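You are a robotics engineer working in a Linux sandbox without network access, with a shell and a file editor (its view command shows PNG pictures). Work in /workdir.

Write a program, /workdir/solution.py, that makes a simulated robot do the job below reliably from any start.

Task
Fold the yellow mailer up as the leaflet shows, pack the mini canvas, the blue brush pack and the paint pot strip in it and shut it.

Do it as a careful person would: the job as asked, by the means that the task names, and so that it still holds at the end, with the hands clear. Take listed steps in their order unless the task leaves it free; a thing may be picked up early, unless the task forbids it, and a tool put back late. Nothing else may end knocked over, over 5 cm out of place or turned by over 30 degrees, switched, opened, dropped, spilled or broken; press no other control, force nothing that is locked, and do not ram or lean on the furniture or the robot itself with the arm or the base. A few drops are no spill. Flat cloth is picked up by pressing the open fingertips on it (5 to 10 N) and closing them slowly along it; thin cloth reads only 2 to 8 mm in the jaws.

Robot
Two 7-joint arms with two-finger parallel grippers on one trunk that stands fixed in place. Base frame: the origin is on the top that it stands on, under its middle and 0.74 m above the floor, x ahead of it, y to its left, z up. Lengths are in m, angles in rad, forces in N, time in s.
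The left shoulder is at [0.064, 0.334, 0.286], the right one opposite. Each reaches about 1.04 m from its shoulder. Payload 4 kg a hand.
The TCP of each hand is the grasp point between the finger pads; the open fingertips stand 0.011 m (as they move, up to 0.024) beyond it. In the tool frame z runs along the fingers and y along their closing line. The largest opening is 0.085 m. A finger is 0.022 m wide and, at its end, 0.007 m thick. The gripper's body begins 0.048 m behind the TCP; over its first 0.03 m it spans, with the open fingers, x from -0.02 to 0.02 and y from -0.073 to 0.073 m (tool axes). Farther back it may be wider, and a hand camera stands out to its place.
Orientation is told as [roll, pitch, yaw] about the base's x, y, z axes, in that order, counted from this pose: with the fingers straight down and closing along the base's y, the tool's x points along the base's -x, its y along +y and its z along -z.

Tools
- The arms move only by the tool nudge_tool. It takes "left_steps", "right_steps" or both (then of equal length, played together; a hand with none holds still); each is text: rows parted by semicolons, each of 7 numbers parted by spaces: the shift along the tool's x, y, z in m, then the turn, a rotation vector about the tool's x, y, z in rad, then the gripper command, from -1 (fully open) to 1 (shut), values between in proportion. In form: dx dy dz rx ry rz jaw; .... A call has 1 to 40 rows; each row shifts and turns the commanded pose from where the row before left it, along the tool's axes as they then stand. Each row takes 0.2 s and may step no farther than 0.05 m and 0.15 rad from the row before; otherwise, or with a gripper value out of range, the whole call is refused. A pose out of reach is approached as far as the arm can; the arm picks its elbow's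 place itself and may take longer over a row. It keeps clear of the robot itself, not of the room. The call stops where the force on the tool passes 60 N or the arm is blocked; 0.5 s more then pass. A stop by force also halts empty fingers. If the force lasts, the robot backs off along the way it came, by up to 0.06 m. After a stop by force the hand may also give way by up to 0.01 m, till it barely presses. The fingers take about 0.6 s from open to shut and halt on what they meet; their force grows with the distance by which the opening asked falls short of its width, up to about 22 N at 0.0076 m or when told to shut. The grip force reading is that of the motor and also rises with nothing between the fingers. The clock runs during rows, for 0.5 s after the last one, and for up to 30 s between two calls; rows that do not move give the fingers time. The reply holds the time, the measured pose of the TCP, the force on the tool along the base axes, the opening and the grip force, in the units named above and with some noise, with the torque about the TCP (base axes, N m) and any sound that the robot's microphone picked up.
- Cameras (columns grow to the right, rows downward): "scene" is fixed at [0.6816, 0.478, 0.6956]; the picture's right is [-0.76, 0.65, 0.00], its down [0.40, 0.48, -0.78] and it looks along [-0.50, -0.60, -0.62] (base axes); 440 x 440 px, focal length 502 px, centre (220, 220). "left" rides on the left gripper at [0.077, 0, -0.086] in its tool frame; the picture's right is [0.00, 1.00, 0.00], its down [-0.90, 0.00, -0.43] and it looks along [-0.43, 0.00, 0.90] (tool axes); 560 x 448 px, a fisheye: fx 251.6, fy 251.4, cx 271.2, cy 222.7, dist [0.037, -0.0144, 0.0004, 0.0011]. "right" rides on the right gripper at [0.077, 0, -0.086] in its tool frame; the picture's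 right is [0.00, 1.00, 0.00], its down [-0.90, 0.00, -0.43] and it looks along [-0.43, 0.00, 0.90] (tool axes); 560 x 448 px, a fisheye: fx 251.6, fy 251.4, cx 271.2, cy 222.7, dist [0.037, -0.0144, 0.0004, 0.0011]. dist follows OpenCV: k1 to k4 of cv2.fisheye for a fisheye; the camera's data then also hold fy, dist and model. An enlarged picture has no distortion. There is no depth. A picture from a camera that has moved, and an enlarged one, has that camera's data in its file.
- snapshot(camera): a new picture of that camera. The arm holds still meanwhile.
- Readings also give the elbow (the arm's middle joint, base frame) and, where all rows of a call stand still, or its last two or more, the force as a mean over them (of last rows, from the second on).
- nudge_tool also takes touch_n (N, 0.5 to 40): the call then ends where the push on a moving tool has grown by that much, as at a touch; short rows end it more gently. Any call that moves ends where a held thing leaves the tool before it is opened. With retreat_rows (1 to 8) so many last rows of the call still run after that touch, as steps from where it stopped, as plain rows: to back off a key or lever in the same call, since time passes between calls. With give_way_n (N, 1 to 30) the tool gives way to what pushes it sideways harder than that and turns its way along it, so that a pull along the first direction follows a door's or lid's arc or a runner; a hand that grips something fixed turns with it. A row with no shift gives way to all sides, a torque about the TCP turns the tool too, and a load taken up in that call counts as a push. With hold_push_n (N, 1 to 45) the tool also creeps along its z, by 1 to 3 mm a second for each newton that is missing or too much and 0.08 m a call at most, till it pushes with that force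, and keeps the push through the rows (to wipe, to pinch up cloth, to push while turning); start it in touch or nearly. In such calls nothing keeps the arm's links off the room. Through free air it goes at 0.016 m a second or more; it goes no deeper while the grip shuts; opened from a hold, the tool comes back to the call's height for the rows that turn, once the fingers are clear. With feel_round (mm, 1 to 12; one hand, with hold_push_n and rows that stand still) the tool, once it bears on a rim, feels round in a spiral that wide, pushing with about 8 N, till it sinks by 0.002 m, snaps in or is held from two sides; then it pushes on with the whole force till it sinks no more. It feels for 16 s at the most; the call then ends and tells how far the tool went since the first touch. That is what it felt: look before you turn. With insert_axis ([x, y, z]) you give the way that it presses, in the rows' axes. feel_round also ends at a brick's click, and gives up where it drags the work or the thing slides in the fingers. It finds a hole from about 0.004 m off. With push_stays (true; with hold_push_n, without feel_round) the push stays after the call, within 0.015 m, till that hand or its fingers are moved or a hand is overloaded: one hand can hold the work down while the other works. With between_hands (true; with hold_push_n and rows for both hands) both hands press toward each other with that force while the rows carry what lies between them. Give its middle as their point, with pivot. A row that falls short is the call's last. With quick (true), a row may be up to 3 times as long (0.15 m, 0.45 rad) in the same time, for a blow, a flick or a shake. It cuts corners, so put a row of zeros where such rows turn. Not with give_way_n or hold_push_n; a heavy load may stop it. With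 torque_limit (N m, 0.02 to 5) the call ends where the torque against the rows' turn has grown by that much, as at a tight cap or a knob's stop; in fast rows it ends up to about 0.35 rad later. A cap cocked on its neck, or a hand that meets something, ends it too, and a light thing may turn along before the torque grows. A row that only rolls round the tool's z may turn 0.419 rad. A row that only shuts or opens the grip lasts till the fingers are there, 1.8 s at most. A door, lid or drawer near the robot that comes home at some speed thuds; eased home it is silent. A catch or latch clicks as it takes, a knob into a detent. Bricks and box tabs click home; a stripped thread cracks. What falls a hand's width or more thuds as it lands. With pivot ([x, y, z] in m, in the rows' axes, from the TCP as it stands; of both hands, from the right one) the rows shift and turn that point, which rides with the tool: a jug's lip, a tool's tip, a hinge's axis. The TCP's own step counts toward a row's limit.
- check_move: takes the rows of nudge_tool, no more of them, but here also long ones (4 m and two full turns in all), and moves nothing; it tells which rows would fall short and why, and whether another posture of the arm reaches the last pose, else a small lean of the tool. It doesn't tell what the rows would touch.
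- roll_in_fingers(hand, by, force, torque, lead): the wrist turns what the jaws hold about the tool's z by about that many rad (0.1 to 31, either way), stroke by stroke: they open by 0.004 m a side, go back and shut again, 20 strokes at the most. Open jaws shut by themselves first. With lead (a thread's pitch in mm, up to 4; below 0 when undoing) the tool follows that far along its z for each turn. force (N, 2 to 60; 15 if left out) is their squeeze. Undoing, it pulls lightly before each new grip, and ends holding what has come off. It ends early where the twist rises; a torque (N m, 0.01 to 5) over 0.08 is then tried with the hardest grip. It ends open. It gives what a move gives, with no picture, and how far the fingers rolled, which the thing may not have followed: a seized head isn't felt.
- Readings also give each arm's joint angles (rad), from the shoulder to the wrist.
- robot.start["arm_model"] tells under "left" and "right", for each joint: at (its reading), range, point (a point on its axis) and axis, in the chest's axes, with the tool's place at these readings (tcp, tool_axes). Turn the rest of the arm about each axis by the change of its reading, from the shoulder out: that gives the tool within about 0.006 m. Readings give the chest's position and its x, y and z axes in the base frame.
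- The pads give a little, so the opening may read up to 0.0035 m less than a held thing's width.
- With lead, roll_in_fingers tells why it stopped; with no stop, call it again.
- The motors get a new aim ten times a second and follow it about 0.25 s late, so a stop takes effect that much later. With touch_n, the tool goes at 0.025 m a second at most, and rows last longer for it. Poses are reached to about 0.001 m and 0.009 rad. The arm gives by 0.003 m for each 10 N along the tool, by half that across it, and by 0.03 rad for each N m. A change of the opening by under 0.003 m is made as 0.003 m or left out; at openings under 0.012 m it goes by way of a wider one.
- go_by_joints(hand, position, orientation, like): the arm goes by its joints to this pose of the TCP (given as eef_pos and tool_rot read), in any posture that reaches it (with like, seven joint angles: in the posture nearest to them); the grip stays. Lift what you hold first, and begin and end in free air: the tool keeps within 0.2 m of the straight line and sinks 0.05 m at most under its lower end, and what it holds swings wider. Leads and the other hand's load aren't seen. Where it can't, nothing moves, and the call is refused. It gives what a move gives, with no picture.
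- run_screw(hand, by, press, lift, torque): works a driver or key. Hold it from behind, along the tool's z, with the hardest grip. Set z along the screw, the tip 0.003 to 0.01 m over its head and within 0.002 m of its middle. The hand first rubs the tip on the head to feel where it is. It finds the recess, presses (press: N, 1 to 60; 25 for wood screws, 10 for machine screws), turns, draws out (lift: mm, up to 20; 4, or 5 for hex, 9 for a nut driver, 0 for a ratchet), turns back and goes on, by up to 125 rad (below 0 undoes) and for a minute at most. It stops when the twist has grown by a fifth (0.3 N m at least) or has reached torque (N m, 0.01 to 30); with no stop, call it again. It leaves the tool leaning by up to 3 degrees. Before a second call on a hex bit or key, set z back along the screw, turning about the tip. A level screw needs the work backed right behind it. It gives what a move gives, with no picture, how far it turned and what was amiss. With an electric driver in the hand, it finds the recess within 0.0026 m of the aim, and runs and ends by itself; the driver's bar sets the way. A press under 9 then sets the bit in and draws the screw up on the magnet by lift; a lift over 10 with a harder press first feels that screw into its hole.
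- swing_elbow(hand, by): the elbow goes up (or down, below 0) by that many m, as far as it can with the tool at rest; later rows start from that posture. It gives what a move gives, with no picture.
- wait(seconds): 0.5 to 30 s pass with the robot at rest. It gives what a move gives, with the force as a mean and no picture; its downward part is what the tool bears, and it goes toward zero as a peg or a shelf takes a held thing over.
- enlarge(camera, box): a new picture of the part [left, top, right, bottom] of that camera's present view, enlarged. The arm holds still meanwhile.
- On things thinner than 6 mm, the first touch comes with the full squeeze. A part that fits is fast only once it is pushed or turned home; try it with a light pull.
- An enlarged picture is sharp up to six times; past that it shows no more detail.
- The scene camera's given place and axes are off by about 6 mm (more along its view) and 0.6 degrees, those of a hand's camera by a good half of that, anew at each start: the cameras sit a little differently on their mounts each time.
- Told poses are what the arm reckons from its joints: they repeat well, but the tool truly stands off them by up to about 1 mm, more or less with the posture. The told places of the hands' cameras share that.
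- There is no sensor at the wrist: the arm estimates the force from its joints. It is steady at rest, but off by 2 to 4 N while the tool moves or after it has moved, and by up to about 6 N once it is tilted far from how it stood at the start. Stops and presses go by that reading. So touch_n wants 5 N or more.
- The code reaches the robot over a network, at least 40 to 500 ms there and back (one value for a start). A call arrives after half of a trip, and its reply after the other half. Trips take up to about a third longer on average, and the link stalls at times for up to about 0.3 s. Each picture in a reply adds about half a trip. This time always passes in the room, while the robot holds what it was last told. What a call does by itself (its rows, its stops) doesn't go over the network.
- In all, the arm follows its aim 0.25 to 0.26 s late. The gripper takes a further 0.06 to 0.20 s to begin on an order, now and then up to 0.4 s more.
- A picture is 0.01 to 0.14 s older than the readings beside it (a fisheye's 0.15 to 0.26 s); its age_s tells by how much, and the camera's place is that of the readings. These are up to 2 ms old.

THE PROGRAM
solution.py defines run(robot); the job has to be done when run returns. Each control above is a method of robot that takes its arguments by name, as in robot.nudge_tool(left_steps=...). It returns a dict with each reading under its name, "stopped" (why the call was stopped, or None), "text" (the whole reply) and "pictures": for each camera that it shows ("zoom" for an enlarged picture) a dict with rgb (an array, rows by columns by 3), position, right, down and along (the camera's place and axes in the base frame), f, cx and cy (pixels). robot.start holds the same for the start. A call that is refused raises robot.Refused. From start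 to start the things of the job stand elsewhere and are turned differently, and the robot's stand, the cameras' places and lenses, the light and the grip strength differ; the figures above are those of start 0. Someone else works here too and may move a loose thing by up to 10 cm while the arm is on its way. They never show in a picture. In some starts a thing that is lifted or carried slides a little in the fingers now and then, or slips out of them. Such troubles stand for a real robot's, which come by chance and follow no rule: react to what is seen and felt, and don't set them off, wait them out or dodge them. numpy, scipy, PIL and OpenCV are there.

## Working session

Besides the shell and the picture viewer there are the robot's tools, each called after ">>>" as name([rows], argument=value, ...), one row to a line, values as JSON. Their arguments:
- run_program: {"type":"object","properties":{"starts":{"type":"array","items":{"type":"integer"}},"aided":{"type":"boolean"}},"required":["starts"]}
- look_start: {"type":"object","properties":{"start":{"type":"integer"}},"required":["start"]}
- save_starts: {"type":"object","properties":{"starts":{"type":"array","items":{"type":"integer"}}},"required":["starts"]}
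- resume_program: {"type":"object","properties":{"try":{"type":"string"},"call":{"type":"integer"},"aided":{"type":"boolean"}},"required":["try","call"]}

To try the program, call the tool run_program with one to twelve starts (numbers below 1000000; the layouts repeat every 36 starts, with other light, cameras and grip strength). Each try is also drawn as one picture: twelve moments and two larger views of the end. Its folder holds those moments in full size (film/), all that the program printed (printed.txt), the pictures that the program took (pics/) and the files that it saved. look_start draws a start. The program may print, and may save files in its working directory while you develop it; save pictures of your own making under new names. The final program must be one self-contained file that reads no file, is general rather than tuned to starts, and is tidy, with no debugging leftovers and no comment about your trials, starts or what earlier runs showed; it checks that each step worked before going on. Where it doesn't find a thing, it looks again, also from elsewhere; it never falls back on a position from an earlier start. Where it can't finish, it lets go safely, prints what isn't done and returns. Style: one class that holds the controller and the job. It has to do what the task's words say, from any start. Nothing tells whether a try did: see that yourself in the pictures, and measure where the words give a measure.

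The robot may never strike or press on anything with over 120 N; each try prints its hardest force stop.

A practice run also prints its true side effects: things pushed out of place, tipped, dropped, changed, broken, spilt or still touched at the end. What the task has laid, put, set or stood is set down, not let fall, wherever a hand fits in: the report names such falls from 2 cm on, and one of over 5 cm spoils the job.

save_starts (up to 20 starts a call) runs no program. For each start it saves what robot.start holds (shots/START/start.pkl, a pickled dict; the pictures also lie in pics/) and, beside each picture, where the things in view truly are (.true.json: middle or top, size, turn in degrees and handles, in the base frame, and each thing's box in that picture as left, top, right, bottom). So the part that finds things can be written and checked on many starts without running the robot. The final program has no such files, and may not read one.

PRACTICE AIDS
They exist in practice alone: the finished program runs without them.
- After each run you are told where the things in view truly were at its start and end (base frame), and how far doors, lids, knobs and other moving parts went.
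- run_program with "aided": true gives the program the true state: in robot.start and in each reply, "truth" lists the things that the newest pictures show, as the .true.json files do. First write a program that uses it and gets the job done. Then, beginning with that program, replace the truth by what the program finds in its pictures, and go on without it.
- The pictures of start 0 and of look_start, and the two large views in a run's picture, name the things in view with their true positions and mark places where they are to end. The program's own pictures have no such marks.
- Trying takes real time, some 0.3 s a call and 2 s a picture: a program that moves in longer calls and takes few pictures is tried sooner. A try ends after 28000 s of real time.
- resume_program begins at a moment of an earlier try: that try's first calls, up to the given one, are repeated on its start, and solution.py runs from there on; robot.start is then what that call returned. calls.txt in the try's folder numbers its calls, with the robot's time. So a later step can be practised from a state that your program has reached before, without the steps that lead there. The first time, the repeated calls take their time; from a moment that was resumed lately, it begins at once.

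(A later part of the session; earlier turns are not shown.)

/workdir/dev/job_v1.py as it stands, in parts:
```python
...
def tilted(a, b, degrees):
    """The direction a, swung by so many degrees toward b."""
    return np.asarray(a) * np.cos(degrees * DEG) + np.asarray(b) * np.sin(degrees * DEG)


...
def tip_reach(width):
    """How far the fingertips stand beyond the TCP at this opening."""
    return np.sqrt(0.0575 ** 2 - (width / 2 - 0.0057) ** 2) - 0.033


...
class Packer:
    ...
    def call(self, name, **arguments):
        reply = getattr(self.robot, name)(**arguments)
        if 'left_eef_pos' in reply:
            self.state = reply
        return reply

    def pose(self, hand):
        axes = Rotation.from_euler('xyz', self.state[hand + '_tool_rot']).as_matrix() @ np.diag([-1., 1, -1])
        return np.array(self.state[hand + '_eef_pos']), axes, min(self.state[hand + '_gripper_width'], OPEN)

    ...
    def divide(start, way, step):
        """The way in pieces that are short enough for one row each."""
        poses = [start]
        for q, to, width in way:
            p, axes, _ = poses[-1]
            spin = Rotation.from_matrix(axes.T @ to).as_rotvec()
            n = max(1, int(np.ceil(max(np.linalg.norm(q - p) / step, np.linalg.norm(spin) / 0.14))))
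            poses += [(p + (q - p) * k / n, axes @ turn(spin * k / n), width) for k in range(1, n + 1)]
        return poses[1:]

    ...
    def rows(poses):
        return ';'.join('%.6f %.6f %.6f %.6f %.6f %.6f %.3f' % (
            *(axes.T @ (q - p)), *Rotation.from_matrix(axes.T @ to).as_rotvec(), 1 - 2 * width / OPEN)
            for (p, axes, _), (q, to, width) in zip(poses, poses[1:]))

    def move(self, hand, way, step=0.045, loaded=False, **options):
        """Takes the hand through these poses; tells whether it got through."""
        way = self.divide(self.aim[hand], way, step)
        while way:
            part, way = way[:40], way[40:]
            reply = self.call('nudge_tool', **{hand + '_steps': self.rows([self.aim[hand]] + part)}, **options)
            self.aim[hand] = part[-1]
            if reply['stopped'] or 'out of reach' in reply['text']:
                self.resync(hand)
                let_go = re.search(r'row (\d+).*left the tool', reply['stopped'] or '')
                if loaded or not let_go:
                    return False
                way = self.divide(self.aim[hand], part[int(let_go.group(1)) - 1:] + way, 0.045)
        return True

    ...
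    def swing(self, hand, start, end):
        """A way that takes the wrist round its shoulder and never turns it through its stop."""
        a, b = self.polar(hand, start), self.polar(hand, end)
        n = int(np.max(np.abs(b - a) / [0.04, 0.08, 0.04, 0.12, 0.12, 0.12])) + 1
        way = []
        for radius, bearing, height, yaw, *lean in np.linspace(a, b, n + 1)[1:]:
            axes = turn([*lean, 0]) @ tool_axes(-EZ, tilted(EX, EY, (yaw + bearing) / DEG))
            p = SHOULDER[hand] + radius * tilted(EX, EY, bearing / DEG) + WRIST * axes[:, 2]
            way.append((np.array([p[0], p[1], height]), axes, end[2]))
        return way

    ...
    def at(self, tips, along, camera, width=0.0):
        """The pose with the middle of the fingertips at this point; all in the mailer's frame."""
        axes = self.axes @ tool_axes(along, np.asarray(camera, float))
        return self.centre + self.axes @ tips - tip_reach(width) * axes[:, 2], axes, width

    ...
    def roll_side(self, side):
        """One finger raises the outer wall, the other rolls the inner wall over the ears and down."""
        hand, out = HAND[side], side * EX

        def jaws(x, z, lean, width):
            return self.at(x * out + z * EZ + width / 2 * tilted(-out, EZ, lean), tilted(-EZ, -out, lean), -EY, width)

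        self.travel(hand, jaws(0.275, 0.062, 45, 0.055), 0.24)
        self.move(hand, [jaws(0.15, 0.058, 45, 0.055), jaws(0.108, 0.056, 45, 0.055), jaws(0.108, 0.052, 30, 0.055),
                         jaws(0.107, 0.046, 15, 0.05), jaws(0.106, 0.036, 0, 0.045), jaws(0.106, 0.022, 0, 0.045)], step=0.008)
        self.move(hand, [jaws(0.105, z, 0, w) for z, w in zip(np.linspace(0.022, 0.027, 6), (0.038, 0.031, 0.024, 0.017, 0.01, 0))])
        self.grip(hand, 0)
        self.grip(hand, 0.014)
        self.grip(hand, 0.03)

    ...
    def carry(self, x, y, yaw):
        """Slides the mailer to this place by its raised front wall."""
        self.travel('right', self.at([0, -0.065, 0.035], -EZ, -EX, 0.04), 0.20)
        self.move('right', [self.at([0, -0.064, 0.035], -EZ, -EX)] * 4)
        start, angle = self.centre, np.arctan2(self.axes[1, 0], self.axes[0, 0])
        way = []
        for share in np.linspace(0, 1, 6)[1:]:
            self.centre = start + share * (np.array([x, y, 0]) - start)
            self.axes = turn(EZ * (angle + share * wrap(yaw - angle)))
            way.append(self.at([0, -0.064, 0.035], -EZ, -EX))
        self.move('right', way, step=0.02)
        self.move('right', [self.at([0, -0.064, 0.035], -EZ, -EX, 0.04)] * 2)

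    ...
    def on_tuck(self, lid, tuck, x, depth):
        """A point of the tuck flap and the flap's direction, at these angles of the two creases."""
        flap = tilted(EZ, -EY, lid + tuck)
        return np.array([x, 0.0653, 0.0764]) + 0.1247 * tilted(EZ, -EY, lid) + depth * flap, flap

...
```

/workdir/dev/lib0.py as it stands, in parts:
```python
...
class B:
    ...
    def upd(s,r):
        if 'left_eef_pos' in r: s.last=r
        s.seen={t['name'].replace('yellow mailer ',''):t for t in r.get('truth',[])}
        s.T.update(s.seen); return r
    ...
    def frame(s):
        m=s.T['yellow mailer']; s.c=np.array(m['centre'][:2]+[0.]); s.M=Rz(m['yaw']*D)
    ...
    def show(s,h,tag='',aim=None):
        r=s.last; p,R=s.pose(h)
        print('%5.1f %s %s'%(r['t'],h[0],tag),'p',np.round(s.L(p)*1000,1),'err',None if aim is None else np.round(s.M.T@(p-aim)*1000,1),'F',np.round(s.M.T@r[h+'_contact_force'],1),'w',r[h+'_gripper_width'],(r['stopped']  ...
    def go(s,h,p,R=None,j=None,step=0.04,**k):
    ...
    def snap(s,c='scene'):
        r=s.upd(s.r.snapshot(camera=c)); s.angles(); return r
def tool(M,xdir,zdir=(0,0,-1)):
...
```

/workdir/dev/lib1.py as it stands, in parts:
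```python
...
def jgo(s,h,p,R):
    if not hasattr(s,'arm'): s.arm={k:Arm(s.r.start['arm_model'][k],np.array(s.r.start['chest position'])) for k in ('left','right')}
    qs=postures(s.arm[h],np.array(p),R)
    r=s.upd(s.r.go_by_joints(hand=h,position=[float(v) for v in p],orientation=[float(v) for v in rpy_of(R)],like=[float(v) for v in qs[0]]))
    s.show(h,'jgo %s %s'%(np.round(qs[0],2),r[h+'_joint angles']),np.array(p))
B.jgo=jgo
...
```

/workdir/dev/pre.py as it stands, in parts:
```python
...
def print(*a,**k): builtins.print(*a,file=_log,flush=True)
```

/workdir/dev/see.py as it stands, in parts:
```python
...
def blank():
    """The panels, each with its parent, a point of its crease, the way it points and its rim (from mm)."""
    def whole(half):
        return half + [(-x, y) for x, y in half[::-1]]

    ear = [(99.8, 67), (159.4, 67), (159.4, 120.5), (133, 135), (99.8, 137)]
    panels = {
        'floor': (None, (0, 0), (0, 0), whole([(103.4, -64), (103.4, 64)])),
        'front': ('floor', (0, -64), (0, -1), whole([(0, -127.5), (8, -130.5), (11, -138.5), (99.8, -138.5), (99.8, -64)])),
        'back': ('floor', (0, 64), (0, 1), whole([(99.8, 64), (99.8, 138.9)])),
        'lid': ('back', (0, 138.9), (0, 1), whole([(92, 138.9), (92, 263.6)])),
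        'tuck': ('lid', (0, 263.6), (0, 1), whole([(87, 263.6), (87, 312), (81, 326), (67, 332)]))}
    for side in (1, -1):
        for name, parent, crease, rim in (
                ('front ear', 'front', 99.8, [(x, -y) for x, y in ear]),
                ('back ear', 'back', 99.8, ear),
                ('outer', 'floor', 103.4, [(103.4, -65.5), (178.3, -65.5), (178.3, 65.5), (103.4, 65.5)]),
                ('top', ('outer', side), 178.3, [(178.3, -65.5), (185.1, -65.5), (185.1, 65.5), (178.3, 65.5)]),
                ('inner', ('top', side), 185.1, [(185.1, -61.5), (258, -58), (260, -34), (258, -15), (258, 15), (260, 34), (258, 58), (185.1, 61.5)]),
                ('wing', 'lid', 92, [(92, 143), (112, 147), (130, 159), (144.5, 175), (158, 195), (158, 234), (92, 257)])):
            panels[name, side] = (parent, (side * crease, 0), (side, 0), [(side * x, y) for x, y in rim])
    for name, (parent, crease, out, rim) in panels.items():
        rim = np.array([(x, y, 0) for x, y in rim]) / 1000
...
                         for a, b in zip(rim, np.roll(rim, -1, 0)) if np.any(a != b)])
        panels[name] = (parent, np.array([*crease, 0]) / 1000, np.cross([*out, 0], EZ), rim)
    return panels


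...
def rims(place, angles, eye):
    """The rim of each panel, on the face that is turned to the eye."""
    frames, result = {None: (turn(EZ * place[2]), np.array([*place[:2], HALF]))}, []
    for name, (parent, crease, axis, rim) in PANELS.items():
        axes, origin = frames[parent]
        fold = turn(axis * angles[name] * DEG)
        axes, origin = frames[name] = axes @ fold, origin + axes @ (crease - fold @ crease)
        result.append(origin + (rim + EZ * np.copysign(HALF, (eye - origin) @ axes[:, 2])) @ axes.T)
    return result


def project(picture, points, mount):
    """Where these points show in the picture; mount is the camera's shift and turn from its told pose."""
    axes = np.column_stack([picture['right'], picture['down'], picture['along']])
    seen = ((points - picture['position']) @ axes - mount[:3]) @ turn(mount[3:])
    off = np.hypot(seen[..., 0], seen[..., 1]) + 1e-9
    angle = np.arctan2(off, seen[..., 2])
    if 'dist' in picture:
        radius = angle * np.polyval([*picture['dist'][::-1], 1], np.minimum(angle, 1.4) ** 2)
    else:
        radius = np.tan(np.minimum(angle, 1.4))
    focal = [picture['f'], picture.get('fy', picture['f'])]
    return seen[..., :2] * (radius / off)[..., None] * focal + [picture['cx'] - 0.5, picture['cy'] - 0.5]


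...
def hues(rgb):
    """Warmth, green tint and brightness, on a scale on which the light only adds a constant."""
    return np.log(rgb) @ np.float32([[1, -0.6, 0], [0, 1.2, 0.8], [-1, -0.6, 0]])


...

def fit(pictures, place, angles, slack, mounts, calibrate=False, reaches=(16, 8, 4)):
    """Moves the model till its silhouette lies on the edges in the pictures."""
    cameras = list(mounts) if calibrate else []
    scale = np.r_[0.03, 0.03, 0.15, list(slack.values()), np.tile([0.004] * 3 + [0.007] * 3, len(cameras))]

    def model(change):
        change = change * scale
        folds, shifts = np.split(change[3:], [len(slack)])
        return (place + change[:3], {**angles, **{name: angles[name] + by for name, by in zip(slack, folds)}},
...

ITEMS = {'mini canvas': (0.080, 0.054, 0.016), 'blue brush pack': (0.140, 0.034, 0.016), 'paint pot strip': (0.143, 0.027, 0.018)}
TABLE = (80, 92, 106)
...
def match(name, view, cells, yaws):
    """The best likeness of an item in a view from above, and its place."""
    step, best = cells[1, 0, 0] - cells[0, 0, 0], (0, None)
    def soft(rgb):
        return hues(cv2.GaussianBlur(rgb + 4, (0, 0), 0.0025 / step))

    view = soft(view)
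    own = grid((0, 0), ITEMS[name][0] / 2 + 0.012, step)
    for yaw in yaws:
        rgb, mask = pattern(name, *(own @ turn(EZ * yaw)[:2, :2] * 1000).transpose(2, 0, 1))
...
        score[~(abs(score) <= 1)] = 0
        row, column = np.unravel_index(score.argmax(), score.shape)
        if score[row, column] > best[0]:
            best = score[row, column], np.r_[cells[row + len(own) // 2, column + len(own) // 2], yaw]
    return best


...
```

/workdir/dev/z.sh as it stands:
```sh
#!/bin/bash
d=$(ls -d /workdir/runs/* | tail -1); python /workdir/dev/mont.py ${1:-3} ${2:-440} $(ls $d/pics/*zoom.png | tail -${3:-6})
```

```bash
cd /workdir; cat > dev/job.py <<'E'
"""Folds the yellow mailer, packs the three art things in it and shuts it.

The mailer's frame has its origin under the middle of the floor, y toward the lid and x along the front wall.
A pose is (TCP position, tool axes, opening); a place on the table is (x, y, yaw).
"""
import itertools
import re

import cv2
import numpy as np
from scipy.optimize import least_squares
from scipy.spatial import cKDTree
from scipy.spatial.transform import Rotation

DEG = np.pi / 180
EX, EY, EZ = np.eye(3)
OPEN = 0.085
WRIST = 0.31
FINGER = 0.011
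HALF = 0.0015
HIGH = 0.32
CELL = 0.005
HAND = {1: 'left', -1: 'right'}
SIDE = {'left': 1, 'right': -1}
SHOULDER = {'left': np.array([0.064, 0.334, 0.286]), 'right': np.array([0.064, -0.334, 0.286])}
PILLARS = np.array([[0, 0], [0.062, 0.334], [0.062, -0.334]])
LID_CREASE = np.array([0, 0.0653, 0.0764])
ITEMS = {'mini canvas': (0.080, 0.054, 0.016),
         'blue brush pack': (0.140, 0.034, 0.016),
         'paint pot strip': (0.143, 0.027, 0.018)}
# Balls that fill the hand: x and y from the fingertips' middle, height over them, radius.
HULL = np.array([(0, 0.05, 0.055, 0.024), (0, -0.05, 0.055, 0.024), (0, 0.05, 0.09, 0.026), (0, -0.05, 0.09, 0.026),
                 (0.077, 0, 0.105, 0.032), (0.07, 0, 0.16, 0.04), (-0.035, 0, 0.12, 0.032), (0, 0, 0.15, 0.048),
                 (0, 0, 0.22, 0.048), (0, 0, 0.29, 0.052)])


# ---- geometry ----

def turn(vector):
    return Rotation.from_rotvec(vector).as_matrix()


def wrap(angle):
    return (angle + np.pi) % (2 * np.pi) - np.pi


def unit(vector):
    return np.asarray(vector, float) / np.linalg.norm(vector)


def tilted(a, b, degrees):
    """The direction a, swung by so many degrees toward b."""
    return np.asarray(a) * np.cos(degrees * DEG) + np.asarray(b) * np.sin(degrees * DEG)


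def tool_axes(along, camera):
    z = unit(along)
    x = unit(camera - z * (z @ camera))
    return np.column_stack([x, np.cross(z, x), z])


def tip_reach(width):
    """How far the fingertips stand beyond the TCP at this opening."""
    return np.sqrt(0.0575 ** 2 - (width / 2 - 0.0057) ** 2) - 0.033


def placed(place, points):
    """Points of a thing's own frame in the base frame."""
    return np.asarray(points) @ turn(EZ * place[2]).T + [place[0], place[1], 0]


def moved(pose, old, new):
    """The pose carried along with a thing that goes from one place to another."""
    return placed([*new[:2], new[2] - old[2]], pose[0] - [*old[:2], 0]), turn(EZ * (new[2] - old[2])) @ pose[1], pose[2]


def raised(pose, height):
    return (np.array([*pose[0][:2], max(height, pose[0][2])]), *pose[1:])


def grid(centre, half, step):
    x, y = (np.arange(-(h // step), h // step + 1) * step for h in np.broadcast_to(half, 2))
    return np.stack(np.meshgrid(centre[0] + x, centre[1] + y, indexing='ij'), -1)


def lifted(cells, height):
    return np.concatenate([cells, np.full((*cells.shape[:-1], 1), height)], -1)


def blank():
    """The mailer's panels, each with its parent, a point of its crease, the crease's axis and points of its rim."""
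    def whole(half):
        return half + [(-x, y) for x, y in half[::-1]]

    ear = [(99.8, 67), (159.4, 67), (159.4, 120.5), (133, 134.5), (99.8, 137)]
    inner = [(185.1, -61.5), (258, -58), (260, -34), (258, -15), (258, 15), (260, 34), (258, 58), (185.1, 61.5)]
    wing = [(92, 143), (112, 147), (130, 159), (144.5, 175), (158, 195), (158, 234), (92, 257)]
    panels = {
        'floor': (None, (0, 0), (0, 0), whole([(103.4, -64), (103.4, 64)])),
        'front': ('floor', (0, -64), (0, -1), whole([(0, -127.5), (8, -130.5), (11, -138.5), (99.8, -138.5), (99.8, -64)])),
        'back': ('floor', (0, 64), (0, 1), whole([(99.8, 64), (99.8, 138.9)])),
        'lid': ('back', (0, 138.9), (0, 1), whole([(92, 138.9), (92, 263.6)])),
        'tuck': ('lid', (0, 263.6), (0, 1), whole([(87.4, 263.6), (87.4, 312), (81.5, 326.5), (67, 332)]))}
    for side in HAND:
        for name, parent, crease, rim in (
                ('front ear', 'front', 99.8, [(x, -y) for x, y in ear]),
                ('back ear', 'back', 99.8, ear),
                ('outer', 'floor', 103.4, [(103.4, -65.5), (178.3, -65.5), (178.3, 65.5), (103.4, 65.5)]),
                ('top', ('outer', side), 178.3, [(178.3, -65.5), (185.1, -65.5), (185.1, 65.5), (178.3, 65.5)]),
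                ('inner', ('top', side), 185.1, inner),
                ('wing', 'lid', 92, wing)):
            panels[name, side] = (parent, (side * crease, 0), (side, 0), [(side * x, y) for x, y in rim])
    for name, (parent, crease, out, corners) in panels.items():
        corners = lifted(np.array(corners) / 1000, 0)
        rim = np.vstack([np.linspace(a, b, int(np.linalg.norm(b - a) / 0.007) + 2)
                         for a, b in zip(corners, np.roll(corners, -1, 0)) if np.any(a != b)])
        panels[name] = (parent, np.array([*crease, 0]) / 1000, np.cross([*out, 0], EZ), rim)
    return panels


PANELS = blank()


def rims(place, angles, eye=EZ):
    """The rim of each panel, on the face that is turned to the eye."""
    frames, result = {None: (turn(EZ * place[2]), np.array([*place[:2], HALF]))}, []
    folds = turn([panel[2] * angles[name] * DEG for name, panel in PANELS.items()])
    for fold, (name, (parent, crease, _, rim)) in zip(folds, PANELS.items()):
        axes, origin = frames[parent]
        axes, origin = frames[name] = axes @ fold, origin + axes @ (crease - fold @ crease)
        result.append(origin + (rim + EZ * np.copysign(HALF, (eye - origin) @ axes[:, 2])) @ axes.T)
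    return result


def spots(place, angles, shares):
    """Points spread over the panels, at these shares of the way from their middles to their rims."""
    return np.vstack([rim.mean(0) + share * (rim[::5] - rim.mean(0)) for rim in rims(place, angles) for share in shares])


# ---- pictures ----

def project(picture, points, mount):
    """Where these points show in the picture; mount is the camera's shift and turn from its told pose."""
    axes = np.column_stack([picture['right'], picture['down'], picture['along']])
    seen = ((points - picture['position']) @ axes - mount[:3]) @ turn(mount[3:])
    off = np.hypot(seen[..., 0], seen[..., 1]) + 1e-9
    angle = np.arctan2(off, seen[..., 2])
    if 'dist' in picture:
        radius = angle * np.polyval([*picture['dist'][::-1], 1], np.minimum(angle, 1.4) ** 2)
    else:
        radius = np.tan(np.minimum(angle, 1.4))
    focal = [picture['f'], picture.get('fy', picture['f'])]
    return seen[..., :2] * (radius / off)[..., None] * focal + [picture['cx'] - 0.5, picture['cy'] - 0.5]


def sample(image, pixels):
    return cv2.remap(image, pixels.astype(np.float32), None, cv2.INTER_LINEAR)


def hues(rgb):
    """Warmth, green tint and brightness, on a scale on which the light only adds a constant."""
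    return np.log(rgb + 4) @ np.float32([[1, -0.6, 0], [0, 1.2, 0.8], [-1, -0.6, 0]])


def classify(picture):
    """Adds to a picture how yellow each pixel is, and which pixels show card, the blue table or something pale."""
    rgb = cv2.GaussianBlur(np.asarray(picture['rgb'], np.float32), (0, 0), 0.8)
    warmth, tint, _ = hues(rgb).transpose(2, 0, 1)
    card = (warmth > 0.6) & (tint > 0.27)
    plain = (abs(tint) < 0.12) & (rgb[..., 2] > 56)
    table = plain & (abs(warmth + 0.2) < 0.35)
    table &= warmth < np.percentile(np.r_[warmth[table], 0], 25) + 0.22
    pale = plain & ~table & (abs(warmth - 0.2) < 0.45)
    return dict(picture, colour=rgb, tone=rgb @ np.float32([0.5, 0.5, -1]),
                card=np.float32(card), table=np.float32(table), pale=np.float32(pale))


def outlines(picture, place, angles, mount):
    parts = rims(place, angles, picture['position'])
    return np.split(project(picture, np.vstack(parts), mount), np.cumsum([len(part) for part in parts[:-1]]))


def filled(shape, polygons):
    mask = np.zeros(shape, np.uint8)
    for polygon in polygons:
        cv2.fillPoly(mask, [np.int32(np.round(polygon * 8))], 1, shift=3)
    return mask


def card_edges(picture, polygons, reach):
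    """Seeks card against table across the expected silhouette: at which rim points, their normals, and the edge."""
    points = np.vstack(polygons)
    before, after = (np.vstack([np.roll(polygon, k, 0) for polygon in polygons]) - points for k in (1, -1))
    normals = (before - after)[:, ::-1] * [1, -1]
    normals /= np.linalg.norm(normals, axis=1, keepdims=True) + 1e-9
    across = points[:, None] + normals[:, None] * np.array([-6, -2.5, 2.5, 6])[:, None]
    covered = sample(filled(picture['tone'].shape, polygons), across).astype(int)
    outer = (abs(covered @ [1, 1, -1, -1]) == 2) & (np.sum(before * after, 1) < -1)
    normals *= (covered[:, 1] - covered[:, 2])[:, None]
    steps = np.arange(-reach - 3, reach + 4)
    lines = points[:, None] + normals[:, None] * steps[:, None]
    card, table = sample(picture['card'], lines), sample(cv2.dilate(picture['table'], np.ones((5, 5))), lines)
    drop = -np.gradient(sample(picture['tone'], lines), axis=1)
    fits = (card[:, :-6] > 0.9) & (card[:, 6:] < 0.1) & (table[:, 6:] > 0.9)
    fits &= drop[:, 3:-3] >= np.maximum(drop[:, 2:-4], drop[:, 4:-2])
    score = fits * drop[:, 3:-3] / (1 + abs(steps[3:-3]) / reach)
    found = np.flatnonzero(outer & (score.max(1) > 4))
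    best = score[found].argmax(1) + 3
    a, b, c = (drop[found, best + k] for k in (-1, 0, 1))
    offset = steps[best] + (c - a) / (2 * (2 * b - a - c) + 1e-6)
    return found, normals[found], points[found] + normals[found] * offset[:, None]


def pattern(name, x, y, ground):
    """The colours of an item's top and its surroundings at these places of its own frame (mm)."""
    rgb = np.zeros((*x.shape, 3), np.float32) + np.float32(ground)
    length, width, _ = np.array(ITEMS[name]) * 500
    top = (abs(x) < length) & (abs(y) < width)
    if name == 'mini canvas':
        rgb[top] = 235, 230, 215
        rgb[np.hypot(abs(x) - 14, (y + 4) / 1.3) < 9] = 235, 205, 105
        rgb[np.hypot(np.minimum(abs(x - 2), abs(abs(x + 1) - 27)), (y - 12) / 1.6) < 4.5] = 115, 120, 85
    elif name == 'blue brush pack':
        rgb[top] = 50, 88, 145
        rgb[(abs(x + 36) < 27) & (abs(y) < 10) | (abs(x - 32) < 31) & (abs(y) < 5)] = 115, 128, 160
    else:
        for k, colour in enumerate(((230, 205, 80), (92, 122, 178), (105, 145, 82), (225, 152, 148), (228, 228, 215))):
            rgb[np.hypot(x - 29 * (k - 2), y) < width] = colour
    return rgb, (abs(x) < length + 9) & (abs(y) < width + 9)


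def match(name, view, cells, yaws, ground):
    """The best likeness of an item in a view from above, and its place."""
    def soft(rgb):
        return hues(cv2.GaussianBlur(rgb, (0, 0), 0.0025 / step))

    step, best = cells[1, 0, 0] - cells[0, 0, 0], (0, np.zeros(3))
    view, own = soft(view), grid((0, 0), ITEMS[name][0] / 2 + 0.012, step)
    for yaw in yaws:
        rgb, mask = pattern(name, *(own @ turn(EZ * yaw)[:2, :2] * 1000).transpose(2, 0, 1), ground)
        score = cv2.matchTemplate(view, soft(rgb), cv2.TM_CCOEFF_NORMED, mask=np.float32(mask))
        score[~(abs(score) <= 1)] = 0
        row, column = np.unravel_index(score.argmax(), score.shape)
        if score[row, column] > best[0]:
            best = score[row, column], np.r_[cells[row + len(own) // 2, column + len(own) // 2], yaw]
    return best


class Packer:
    def __init__(self, robot):
        self.robot = robot
        self.state = robot.start
        self.aim = {hand: self.pose(hand) for hand in SIDE}
        self.clicks = 0
        self.mounts = {camera: np.zeros(6) for camera in ('left', 'right', 'scene')}
        self.place = np.array([0.25, 0.0, 0.0])
        self.angles = dict.fromkeys(PANELS, 0.0)
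        self.slack = {}
        self.items = {}
        self.cells = grid((0.27, 0), (0.45, 0.95), CELL)
        self.free = self.tall = self.zone = np.zeros(self.cells.shape[:2], bool)
        self.edge = None

    # ---- arms ----

    def call(self, name, **arguments):
        reply = getattr(self.robot, name)(**arguments)
        if 'left_eef_pos' in reply:
            self.state = reply
        self.clicks += sum(line.count('click') for line in reply['text'].splitlines() if line.startswith('heard'))
        return reply

    def pose(self, hand):
        axes = Rotation.from_euler('xyz', self.state[hand + '_tool_rot']).as_matrix() @ np.diag([-1., 1, -1])
        return np.array(self.state[hand + '_eef_pos']), axes, min(self.state[hand + '_gripper_width'], OPEN)

    def resync(self, hand):
        self.aim[hand] = self.pose(hand)[:2] + self.aim[hand][2:]

    @staticmethod
    def divide(start, way, step):
        """The way in pieces that are short enough for one row each."""
        poses = [start]
        for q, to, width in way:
            p, axes, _ = poses[-1]
            spin = Rotation.from_matrix(axes.T @ to).as_rotvec()
            n = max(1, int(np.ceil(max(np.linalg.norm(q - p) / step, np.linalg.norm(spin) / 0.14))))
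            poses += [(p + (q - p) * k / n, axes @ turn(spin * k / n), width) for k in range(1, n + 1)]
        return poses[1:]

    @staticmethod
    def rows(poses):
        return ';'.join('%.6f %.6f %.6f %.6f %.6f %.6f %.3f' % (
            *(axes.T @ (q - p)), *Rotation.from_matrix(axes.T @ to).as_rotvec(), 1 - 2 * width / OPEN)
            for (p, axes, _), (q, to, width) in zip(poses, poses[1:]))

    def move(self, hand, way, step=0.045, **options):
        """Takes the hand through these poses, or with touch_n up to a touch; tells whether it touched."""
        way = self.divide(self.aim[hand], way, step)
        while way:
            part, way = way[:40], way[40:]
            reply = self.call('nudge_tool', **{hand + '_steps': self.rows([self.aim[hand]] + part)}, **options)
            self.aim[hand], stop = part[-1], reply['stopped']
            if not stop and 'out of reach' not in reply['text']:
                continue
            self.resync(hand)
            if not stop:
                if np.linalg.norm(self.aim[hand][0] - part[-1][0]) > 0.008:
                    raise RuntimeError('the %s hand fell short' % hand)
                way = self.divide(self.aim[hand], way, 0.045)
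            elif 'left the tool' in stop:
                row = re.search(r'row (\d+)', stop)
                way = self.divide(self.aim[hand], part[int(row.group(1)) - 1 if row else -1:] + way, 0.045)
            elif 'touch_n' in options:
                return True
            else:
                raise RuntimeError('the %s hand was %s' % (hand, stop))
        return False

    def shift(self, hand, by, **options):
        p, axes, width = self.aim[hand]
        return self.move(hand, [(p + by, axes, width)], **options)

    def grip(self, hand, width):
        self.move(hand, [(*self.aim[hand][:2], width)])

    @staticmethod
    def polar(hand, pose):
        """The wrist's distance and bearing from the shoulder, the height, the hand's yaw from that bearing, its lean."""
        p, axes, _ = pose
        wrist = p - WRIST * axes[:, 2] - SHOULDER[hand]
        bearing = np.arctan2(wrist[1], wrist[0])
        lean = np.cross(-EZ, axes[:, 2])
        lean *= np.arccos(np.clip(-axes[2, 2], -1, 1)) / (np.linalg.norm(lean) + 1e-12)
        x = turn(-lean) @ axes[:, 0]
        return np.array([np.hypot(*wrist[:2]), bearing, p[2], wrap(np.arctan2(x[1], x[0]) - bearing), *lean[:2]])

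    def swing(self, hand, start, end):
        """A way that takes the wrist round its shoulder and never turns it through its stop."""
        a, b = self.polar(hand, start), self.polar(hand, end)
        wound = -SIDE[hand] * self.state[hand + '_joint angles'][6]
        a[3] = wound + wrap(a[3] - wound)
        n = int(np.max(np.abs(b - a) / [0.04, 0.08, 0.04, 0.12, 0.12, 0.12])) + 1
        way = []
        for radius, bearing, height, yaw, *lean in np.linspace(a, b, n + 1)[1:]:
            axes = turn([*lean, 0]) @ tool_axes(-EZ, tilted(EX, EY, (yaw + bearing) / DEG))
            p = SHOULDER[hand] + radius * tilted(EX, EY, bearing / DEG) + WRIST * axes[:, 2]
            way.append((np.array([p[0], p[1], height]), axes, end[2]))
        return way

    def rise(self, hand, height):
        if self.pose(hand)[0][2] < height - 0.003:
            self.move(hand, [raised(self.aim[hand], height)])
        self.resync(hand)

    def descent(self, hand, pose, over):
        """The way across at the height `over` and down to the pose, slowly at the end."""
        way = self.swing(hand, raised(self.aim[hand], over), raised(pose, over))
        if pose[0][2] < over:
            way += [raised(pose, min(pose[0][2] + gap, over)) for gap in (0.03, 0.02, 0.01, 0)]
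        return way

    def travel(self, hand, pose, over):
        self.rise(hand, over)
        self.move(hand, self.descent(hand, pose, over))

    def reaches(self, hand, pose, over):
        way = [self.aim[hand], raised(self.aim[hand], over)] + self.descent(hand, pose, over)[::-2][::-1]
        return 'every row is in reach' in self.call('check_move', **{hand + '_steps': self.rows(way[:41])})['text']

    def hover(self, hand, x, y, height=HIGH, yaw=0):
        """Brings the open hand upright over this point, its camera on the side given by yaw."""
        pose = np.array([x, y, height]), tool_axes(-EZ, tilted(EX, EY, yaw)), OPEN
        if np.linalg.norm(self.aim[hand][0] - pose[0]) + np.linalg.norm(self.aim[hand][1] - pose[1]) > 0.03:
            self.travel(hand, pose, height)

    def park(self, hand):
        self.hover(hand, 0.35, SIDE[hand] * 0.52)

    def withdraw(self, hand):
        """Takes the hand up and aside, to where its camera still sees the mailer."""
        self.hover(hand, 0.38, self.place[1] + SIDE[hand] * 0.3)

    def press(self, hand, force):
        """Presses straight down and keeps pressing till the hand is moved again."""
        self.call('nudge_tool', **{hand + '_steps': self.rows([self.aim[hand]] * 9)},
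                  hold_push_n=force, push_stays=True, insert_axis=list(-self.aim[hand][1][2]))

    def at(self, tips, along, camera, width=0.0):
        """The pose with the middle of the fingertips at this point; all in the mailer's frame."""
        axes = turn(EZ * self.place[2]) @ tool_axes(along, np.asarray(camera, float))
        return placed(self.place, tips) - tip_reach(width) * axes[:, 2], axes, width

    def approach(self, hand, pose, over=0.20):
        """Goes above a pose on the mailer, looks again and comes down to it."""
        before = self.place
        self.travel(hand, raised(pose, over), over)
        self.locate()
        self.travel(hand, moved(pose, before, self.place), over)

    # ---- seeing the mailer ----

    def snapshot(self, camera):
        if camera != 'scene':
            return classify(dict(self.call('snapshot', camera=camera)['pictures'][camera], camera=camera))
        whole = self.robot.start['pictures']['scene']
        pixels = project(whole, spots(self.place, self.angles, [1.8]), self.mounts[camera])
        corners = np.clip([pixels.min(0) - 10, pixels.max(0) + 10], 0, whole['rgb'].shape[1::-1])
        reply = self.call('enlarge', camera=camera, box=[int(value) for value in corners.flat])
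        return classify(dict(reply['pictures']['zoom'], camera=camera))

    def shown(self, pictures, layer, points):
        return np.array([sample(picture[layer], project(picture, points, self.mounts[picture['camera']]))
                         for picture in pictures])

    def search(self, pictures, half, yaws):
        """Puts the model where it covers the most card and the least table."""
        for step in (0.03, 0.01):
            own, centres = spots(np.zeros(3), self.angles, [0.8]), grid(self.place, half, step).reshape(-1, 2)
            scores = []
            for yaw in self.place[2] + yaws:
                points = placed([0, 0, yaw], own) + lifted(centres, 0)[:, None]
                scores.append((self.shown(pictures, 'card', points) - self.shown(pictures, 'table', points)).sum((0, 2)))
            k, centre = np.unravel_index(np.argmax(scores), np.shape(scores))
            self.place = np.r_[centres[centre], wrap(self.place[2] + yaws[k])]
            half, yaws = 0.035, np.arange(-9, 10, 3) * DEG

    def fit(self, pictures, cameras=()):
        """Moves the model, and these cameras, till its silhouette lies on the edges in the pictures."""
        scale = np.r_[0.03, 0.03, 0.15, list(self.slack.values()), np.tile([0.004] * 3 + [0.007] * 3, len(cameras))]

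        def model(change):
            shift, folds, mounts = np.split(change * scale, [3, 3 + len(self.slack)])
            return (self.place + shift,
                    {**self.angles, **{name: self.angles[name] + by for name, by in zip(self.slack, folds)}},
                    {**self.mounts, **{name: self.mounts[name] + by for name, by in zip(cameras, mounts.reshape(-1, 6))}})

        def polygons(change):
            place, angles, mounts = model(change)
            return [outlines(picture, place, angles, mounts[picture['camera']]) for picture in pictures]

        def residuals(change):
            miss = np.concatenate([np.sum((np.vstack(shape)[found] - edge) * normals, 1)
                                   for shape, (found, normals, edge) in zip(polygons(change), edges)])
            return np.r_[miss / np.sqrt(1 + (4 * miss / reach) ** 2) / 2, change]

        change = np.zeros(len(scale))
        for reach in (16, 8, 4):
            edges = [card_edges(picture, shape, reach) for picture, shape in zip(pictures, polygons(change))]
            change = least_squares(residuals, change, max_nfev=6, x_scale='jac').x
        self.place, self.angles, self.mounts = model(change)
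        return sum(len(found) for found, _, _ in edges)

    def mismatch(self, pictures, angles):
        """How many pixels show card outside the model's silhouette or table inside it."""
        total = 0
        for picture in pictures:
            inside = filled(picture['tone'].shape, outlines(picture, self.place, angles, self.mounts[picture['camera']]))
            total += np.where(inside, picture['table'], picture['card']).sum()
        return total

    def locate(self):
        pictures = [self.snapshot(camera) for camera in self.mounts]
        points = spots(self.place, self.angles, [0.8])[None]
        if self.shown(pictures, 'table', points).sum() > 0.15 * self.shown(pictures, 'card', points).sum():
            self.search(pictures, 0.13, np.arange(-36, 37, 12) * DEG)
        if self.fit(pictures) < 25:
            raise RuntimeError('the mailer is not in sight')
        return pictures

    def expect(self, angles, slack=5):
        self.angles = {**self.angles, **angles}
        self.slack.update(dict.fromkeys(angles, slack))

    def measure(self, name, expected):
        """The angle at which this panel is seen; the expected one where the pictures allow it."""
        self.expect({name: expected})
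        pictures = self.locate()
        trials = np.r_[self.angles[name], np.arange(0, 121, 10)]
        costs = np.array([self.mismatch(pictures, {**self.angles, name: angle}) for angle in trials])
        if costs[0] > costs.min() + 300:
            self.expect({name: trials[costs.argmin()]})
            self.fit(pictures)
        return self.angles[name]

    # ---- seeing the table and the items ----

    def find(self, name, picture, centre, half, base=0.0):
        """The likeness and the place of an item that lies at this height, within `half` of the centre."""
        ground = (140, 105, 35) if base else (80, 92, 106)
        cells = grid(centre, np.add(half, 0.085), CELL)
        view = self.shown([picture], 'colour', lifted(cells, base + ITEMS[name][2]))[0]
        likeness, place = match(name, view, cells, np.arange(0, 360, 10) * DEG, ground)
        if likeness < 0.4:
            return 0, place
        cells = grid(place, ITEMS[name][0] / 2 + 0.022, 0.0015)
        view = self.shown([picture], 'colour', lifted(cells, base + ITEMS[name][2]))[0]
        return match(name, view, cells, place[2] + np.arange(-9, 10, 1.5) * DEG, ground)

    def views(self, stations):
        pictures = []
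        for side, hand in HAND.items():
            for x, y, yaw in stations:
                self.hover(hand, x, side * y, yaw=side * yaw)
                pictures.append(self.snapshot(hand))
            self.park(hand)
        return pictures

    def find_items(self, names, pictures):
        for name in names:
            likeness, place = max((self.find(name, picture, (0.22, picture['position'][1]), 0.33) for picture in pictures),
                                  key=lambda result: result[0])
            if likeness > 0.7:
                self.items[name] = place

    def pixels(self, points):
        return ((points[:, :2] - self.cells[0, 0]) / CELL)[:, ::-1]

    def footprint(self, polygons, margin=0.0):
        mask = filled(self.free.shape, [self.pixels(polygon) for polygon in polygons])
        return cv2.distanceTransform(1 - mask, cv2.DIST_L2, 5) * CELL <= margin

    @staticmethod
    def corners(name, place, margin=(0, 0)):
        half = np.array(ITEMS[name][:2]) / 2 + margin
        return placed(place, lifted(half * [[1, 1], [-1, 1], [-1, -1], [1, -1]], 0))

    def map_table(self, pictures):
        """Notes where the table is bare, where tall things stand on it and where it ends."""
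        points = lifted(self.cells, 0)
        table, card, pale = (self.shown(pictures, layer, points).max(0) > 0.5 for layer in ('table', 'card', 'pale'))
        covered = self.footprint(rims(self.place, self.angles) + [self.corners(*item) for item in self.items.items()], 0.025)
        self.free = cv2.morphologyEx(np.uint8(table | covered), cv2.MORPH_CLOSE, np.ones((3, 3))) > 0
        middle = abs(self.cells[0, :, 1]) < 0.4
        ahead = (self.cells[:, 0, 0] > 0.3) & (table[:, middle].mean(1) < 0.2)
        self.edge = self.cells[np.argmax(ahead) if ahead.any() else -1, 0, 0] - CELL / 2
        self.free &= self.cells[..., 0] < self.edge
        self.tall = cv2.morphologyEx(np.uint8((card | pale) & ~self.free & ~table & ~covered), cv2.MORPH_OPEN, np.ones((9, 9))) > 0

    def survey(self):
        for hand in SIDE:
            self.rise(hand, HIGH)
        for hand in SIDE:
            self.park(hand)
        pictures = self.views([(0.35, 0.52, 0), (0.36, 0.17, 0), (0.30, -0.04, -90), (0.27, -0.04, -160)])
        self.search(pictures[1::2], (0.2, 0.45), np.arange(0, 360, 12) * DEG)
        if self.fit(pictures + [self.snapshot('scene')], list(self.mounts)) < 300:
            raise RuntimeError('the flat mailer was not found')
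        self.find_items(ITEMS, pictures[:2] + pictures[4:6])
        self.map_table(pictures)
        return pictures
E
python - <<'E'
s=open('/workdir/dev/job_v1.py').read()
open('/workdir/dev/job.py','a').write('''
    # ---- folding ----

    def hold_floor(self, hand, x, y, camera, width=OPEN, force=20):
        self.approach(hand, self.at([x, y, 0.008], -EZ, camera, width))
        self.press(hand, force)

    def crease(self, hand, name, action, least, expected=90):
        """Works a crease till it is seen to have taken."""
        for _ in range(3):
            try:
                action()
            except RuntimeError as trouble:
                print(trouble)
            self.rise(hand, 0.20)
            if self.measure(name, expected) >= least:
                return
        raise RuntimeError('the fold %s does not stay' % (name,))

    def flap_pose(self, hinge, out, length, angle, lean, sway=0, overlap=None, preload=None):
        """The shut fingers against a flap that has risen by this angle from the table."""
        if overlap is None:
            overlap = np.interp(angle, [25, 70], [0.003, 0.012])
        if preload is None:
            preload = np.interp(angle, [20, 60], [0.003, 0])
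        flap, along, face = tilted(out, EZ, angle), tilted(-EZ, -out, lean), tilted(-out, EZ, lean)
        edge = hinge + flap * length + HALF * tilted(-EZ, out, angle)
        tips = edge + overlap * (along if angle + lean < 90 else -flap) + (preload - FINGER) * face
        return self.at(tips + EZ * 0.007 * abs(np.sin(sway * DEG)), tilted(along, EY, sway), -face)

    def lift_edge(self, hand, hinge, out, length, start, sway=0):
        """Sets a fingertip against the edge of a flap and raises it by friction."""
        self.approach(hand, self.flap_pose(hinge, out, length, start, 0, sway, -0.008, -0.008))
        self.move(hand, [self.flap_pose(hinge, out, length, start, 0, sway, preload=-0.008),
                         self.flap_pose(hinge, out, length, start, 0, sway)], step=0.004)
        self.move(hand, [self.flap_pose(hinge, out, length, a, 0, sway) for a in (10, 20, 30, 40) if a > start], step=0.007)

    def overbend(self, hand, arc, seconds):
        self.move(hand, arc)
        self.call('wait', seconds=seconds)
        self.move(hand, arc[-2::-1][:7])

    def fold_front_wall(self):
        hinge, length, start = np.array([-0.022, -0.064, HALF]), 0.0745, self.angles['front']
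        self.lift_edge('right', hinge, -EY, length, start)
        self.overbend('right', [self.flap_pose(hinge, -EY, length, a, np.interp(a, [50, 90, 140], [0, 12, 35]))
                                for a in (*range(50, 141, 10), 153) if a > start], 8)

    def fold_front_ear(self, side):
        """Takes the ear between the jaws from above and turns it about its crease."""
        hand, start = HAND[side], self.angles['front ear', side]

        def on_ear(angle, width):
            lean = 90 - self.angles['front']
            up, ear = tilted(EZ, -EY, lean), tilted(side * EX, tilted(EY, EZ, lean), angle)
            return self.at([side * 0.0998, -0.064, HALF] + 0.046 * up + 0.044 * ear, -up, -ear, width)

        self.approach(hand, on_ear(start, 0.03))
        self.move(hand, [on_ear(start, 0.0045)] * 3)
        self.overbend(hand, [on_ear(a, 0.0045) for a in (*range(10, 151, 10), 158) if a > start], 5)
        self.move(hand, [on_ear(90, 0.025)] * 2)

    def fold_back_ear(self, side, hand, sway):
        hinge, length, start = np.array([side * 0.0998, 0.095, HALF]), 0.0591, self.angles['back ear', side]
        self.lift_edge(hand, hinge, side * EX, length, start, sway)
        self.overbend(hand, [self.flap_pose(hinge, side * EX, length, a, np.interp(a, [50, 110], [0, 30]), sway)
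                             for a in range(50, 161, 10) if a > start], 1)
        self.move(hand, [self.flap_pose(hinge, side * EX, length, 75, 10, sway)])

    def bend_side(self, side):
        """Lifts the side's free edge, gets under it and bends the outer wall up."""
        hand, out = HAND[side], side * EX
        self.lift_edge(hand, np.array([side * 0.182, 0, HALF]), out, 0.076, 0)
        base = np.array([side * 0.1034, 0, HALF])
        arc = [self.flap_pose(base, out, 0.072, a, 45, overlap=0.012, preload=0) for a in (45, 55, 65, 75, 85, 91)]
        self.move(hand, [self.at([side * 0.228, 0, 0.045], tilted(-EZ, -out, 25), out),
                         self.at([side * 0.20, 0, 0.042], tilted(-EZ, -out, 40), out)] + arc, step=0.02)
        self.call('wait', seconds=2)
        self.move(hand, arc[-2::-1] + [self.at([side * 0.22, 0, 0.06], tilted(-EZ, -out, 30), out)])
        self.expect({('top', side): 10, ('inner', side): 10}, 10)

    def raise_back_wall(self):
        """Pulls the wall up by the corner of its ear, which turns in the pinch, and keeps hold of it."""
        def on_ear(angle, width=0.0):
            along = tilted(-EZ, EY, angle / 6)
            corner = [0.0998, 0.064, HALF] + turn(EX * angle * DEG) @ [0, 0.052, 0.052]
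            return self.at(corner + 0.006 * along, along, -EY, width)

        self.approach('left', on_ear(0, 0.04))
        self.move('left', [on_ear(0)] * 4)
        self.move('left', [on_ear(a) for a in (*range(4, 97, 4), 97)])
        self.expect({'lid': 0, 'tuck': 0, ('wing', 1): 0, ('wing', -1): 0}, 2)
        if self.measure('back', 90) < 80:
            raise RuntimeError('the back wall did not come up')

    def roll_side(self, side):
        """One finger raises the outer wall, the other rolls the inner wall over the ears and down."""
        hand, out = HAND[side], side * EX

        def jaws(x, z, lean, width):
            return self.at(x * out + z * EZ + width / 2 * tilted(-out, EZ, lean), tilted(-EZ, -out, lean), -EY, width)

        self.approach(hand, jaws(0.275, 0.062, 45, 0.055), 0.24)
        self.move(hand, [jaws(0.15, 0.058, 45, 0.055), jaws(0.108, 0.056, 45, 0.055), jaws(0.108, 0.052, 30, 0.055),
                         jaws(0.107, 0.046, 15, 0.05), jaws(0.106, 0.036, 0, 0.045), jaws(0.106, 0.022, 0, 0.045)], step=0.008)
        self.move(hand, [jaws(0.105, z, 0, w) for z, w in zip(np.linspace(0.022, 0.027, 6), (0.038, 0.031, 0.024, 0.017, 0.01, 0))])
        for width in (0, 0.014, 0.03):
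            self.grip(hand, width)
        self.shift(hand, EZ * 0.075)
        self.grip(hand, 0)

    def lock_side(self, side):
        """Rolls a side up and presses its tabs into their slots; the hand stays on the wall."""
        hand, before = HAND[side], self.clicks
        self.roll_side(side)
        for y in (0, 0.03, -0.03):
            self.move(hand, [self.at([side * 0.099, y, z], -EZ, -EY) for z in (0.092, 0.082)])
            self.press(hand, 28)
            if self.clicks >= before + 2:
                self.expect({('outer', side): 90, ('top', side): 92, ('inner', side): 87.5, ('front ear', side): 90,
                             ('back ear', side): 90, 'front': 89.5, 'back': 89.5}, 0.5)
                return
            self.rise(hand, 0.116)
        raise RuntimeError('the tabs of a side wall did not click home')

    def slide(self, hand, tips, camera, goal, via=()):
        """Slides the mailer to the goal by a pinch on a panel that stands upright."""
        for _ in range(3):
            self.approach(hand, self.at(tips, -EZ, camera, 0.04))
            self.move(hand, [self.at(tips, -EZ, camera)] * 4)
            if self.pose(hand)[2] > 0.0015:
                start, pose = self.place, self.aim[hand]
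                places = np.vstack([*via, np.linspace(via[-1] if len(via) else start, goal, 6)[1:]])
                self.move(hand, [moved(pose, start, place) for place in places], step=0.02)
                self.place, via = np.array(goal), ()
            self.move(hand, [(*self.aim[hand][:2], 0.04)] * 2)
            self.rise(hand, 0.20)
            self.locate()
            if np.linalg.norm((self.place - goal) * [1, 1, 0.2]) < 0.007:
                return
        raise RuntimeError('the mailer could not be slid to its place')

    def fold_tray(self, site):
        self.withdraw('right')
        self.hold_floor('left', 0.0, 0.042, turn(EZ * np.clip(np.pi / 2 - self.place[2], -0.25, 0.25)) @ EY)
        self.crease('right', 'front', self.fold_front_wall, 78, 86)
        self.withdraw('left')
        self.slide('right', [0, -0.0645, 0.035], -EX, site)
        for side in (-1, 1):
            hand = HAND[side]
            self.withdraw(hand)
            self.hold_floor(HAND[-side], -side * 0.035, 0.038, -EY)
            self.crease(hand, ('front ear', side), lambda: self.fold_front_ear(side), 75)
            if self.angles['back ear', side] < 75:
                self.crease(hand, ('back ear', side), lambda: self.fold_back_ear(side, hand, 18), 75)
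            self.crease(hand, ('outer', side), lambda: self.bend_side(side), 25, 43)
        self.withdraw('left')
        self.hold_floor('right', -0.025, -0.008, -EY, 0.055, 28)
        self.raise_back_wall()
        self.rise('right', 0.24)
        self.lock_side(-1)
        self.grip('left', 0.03)
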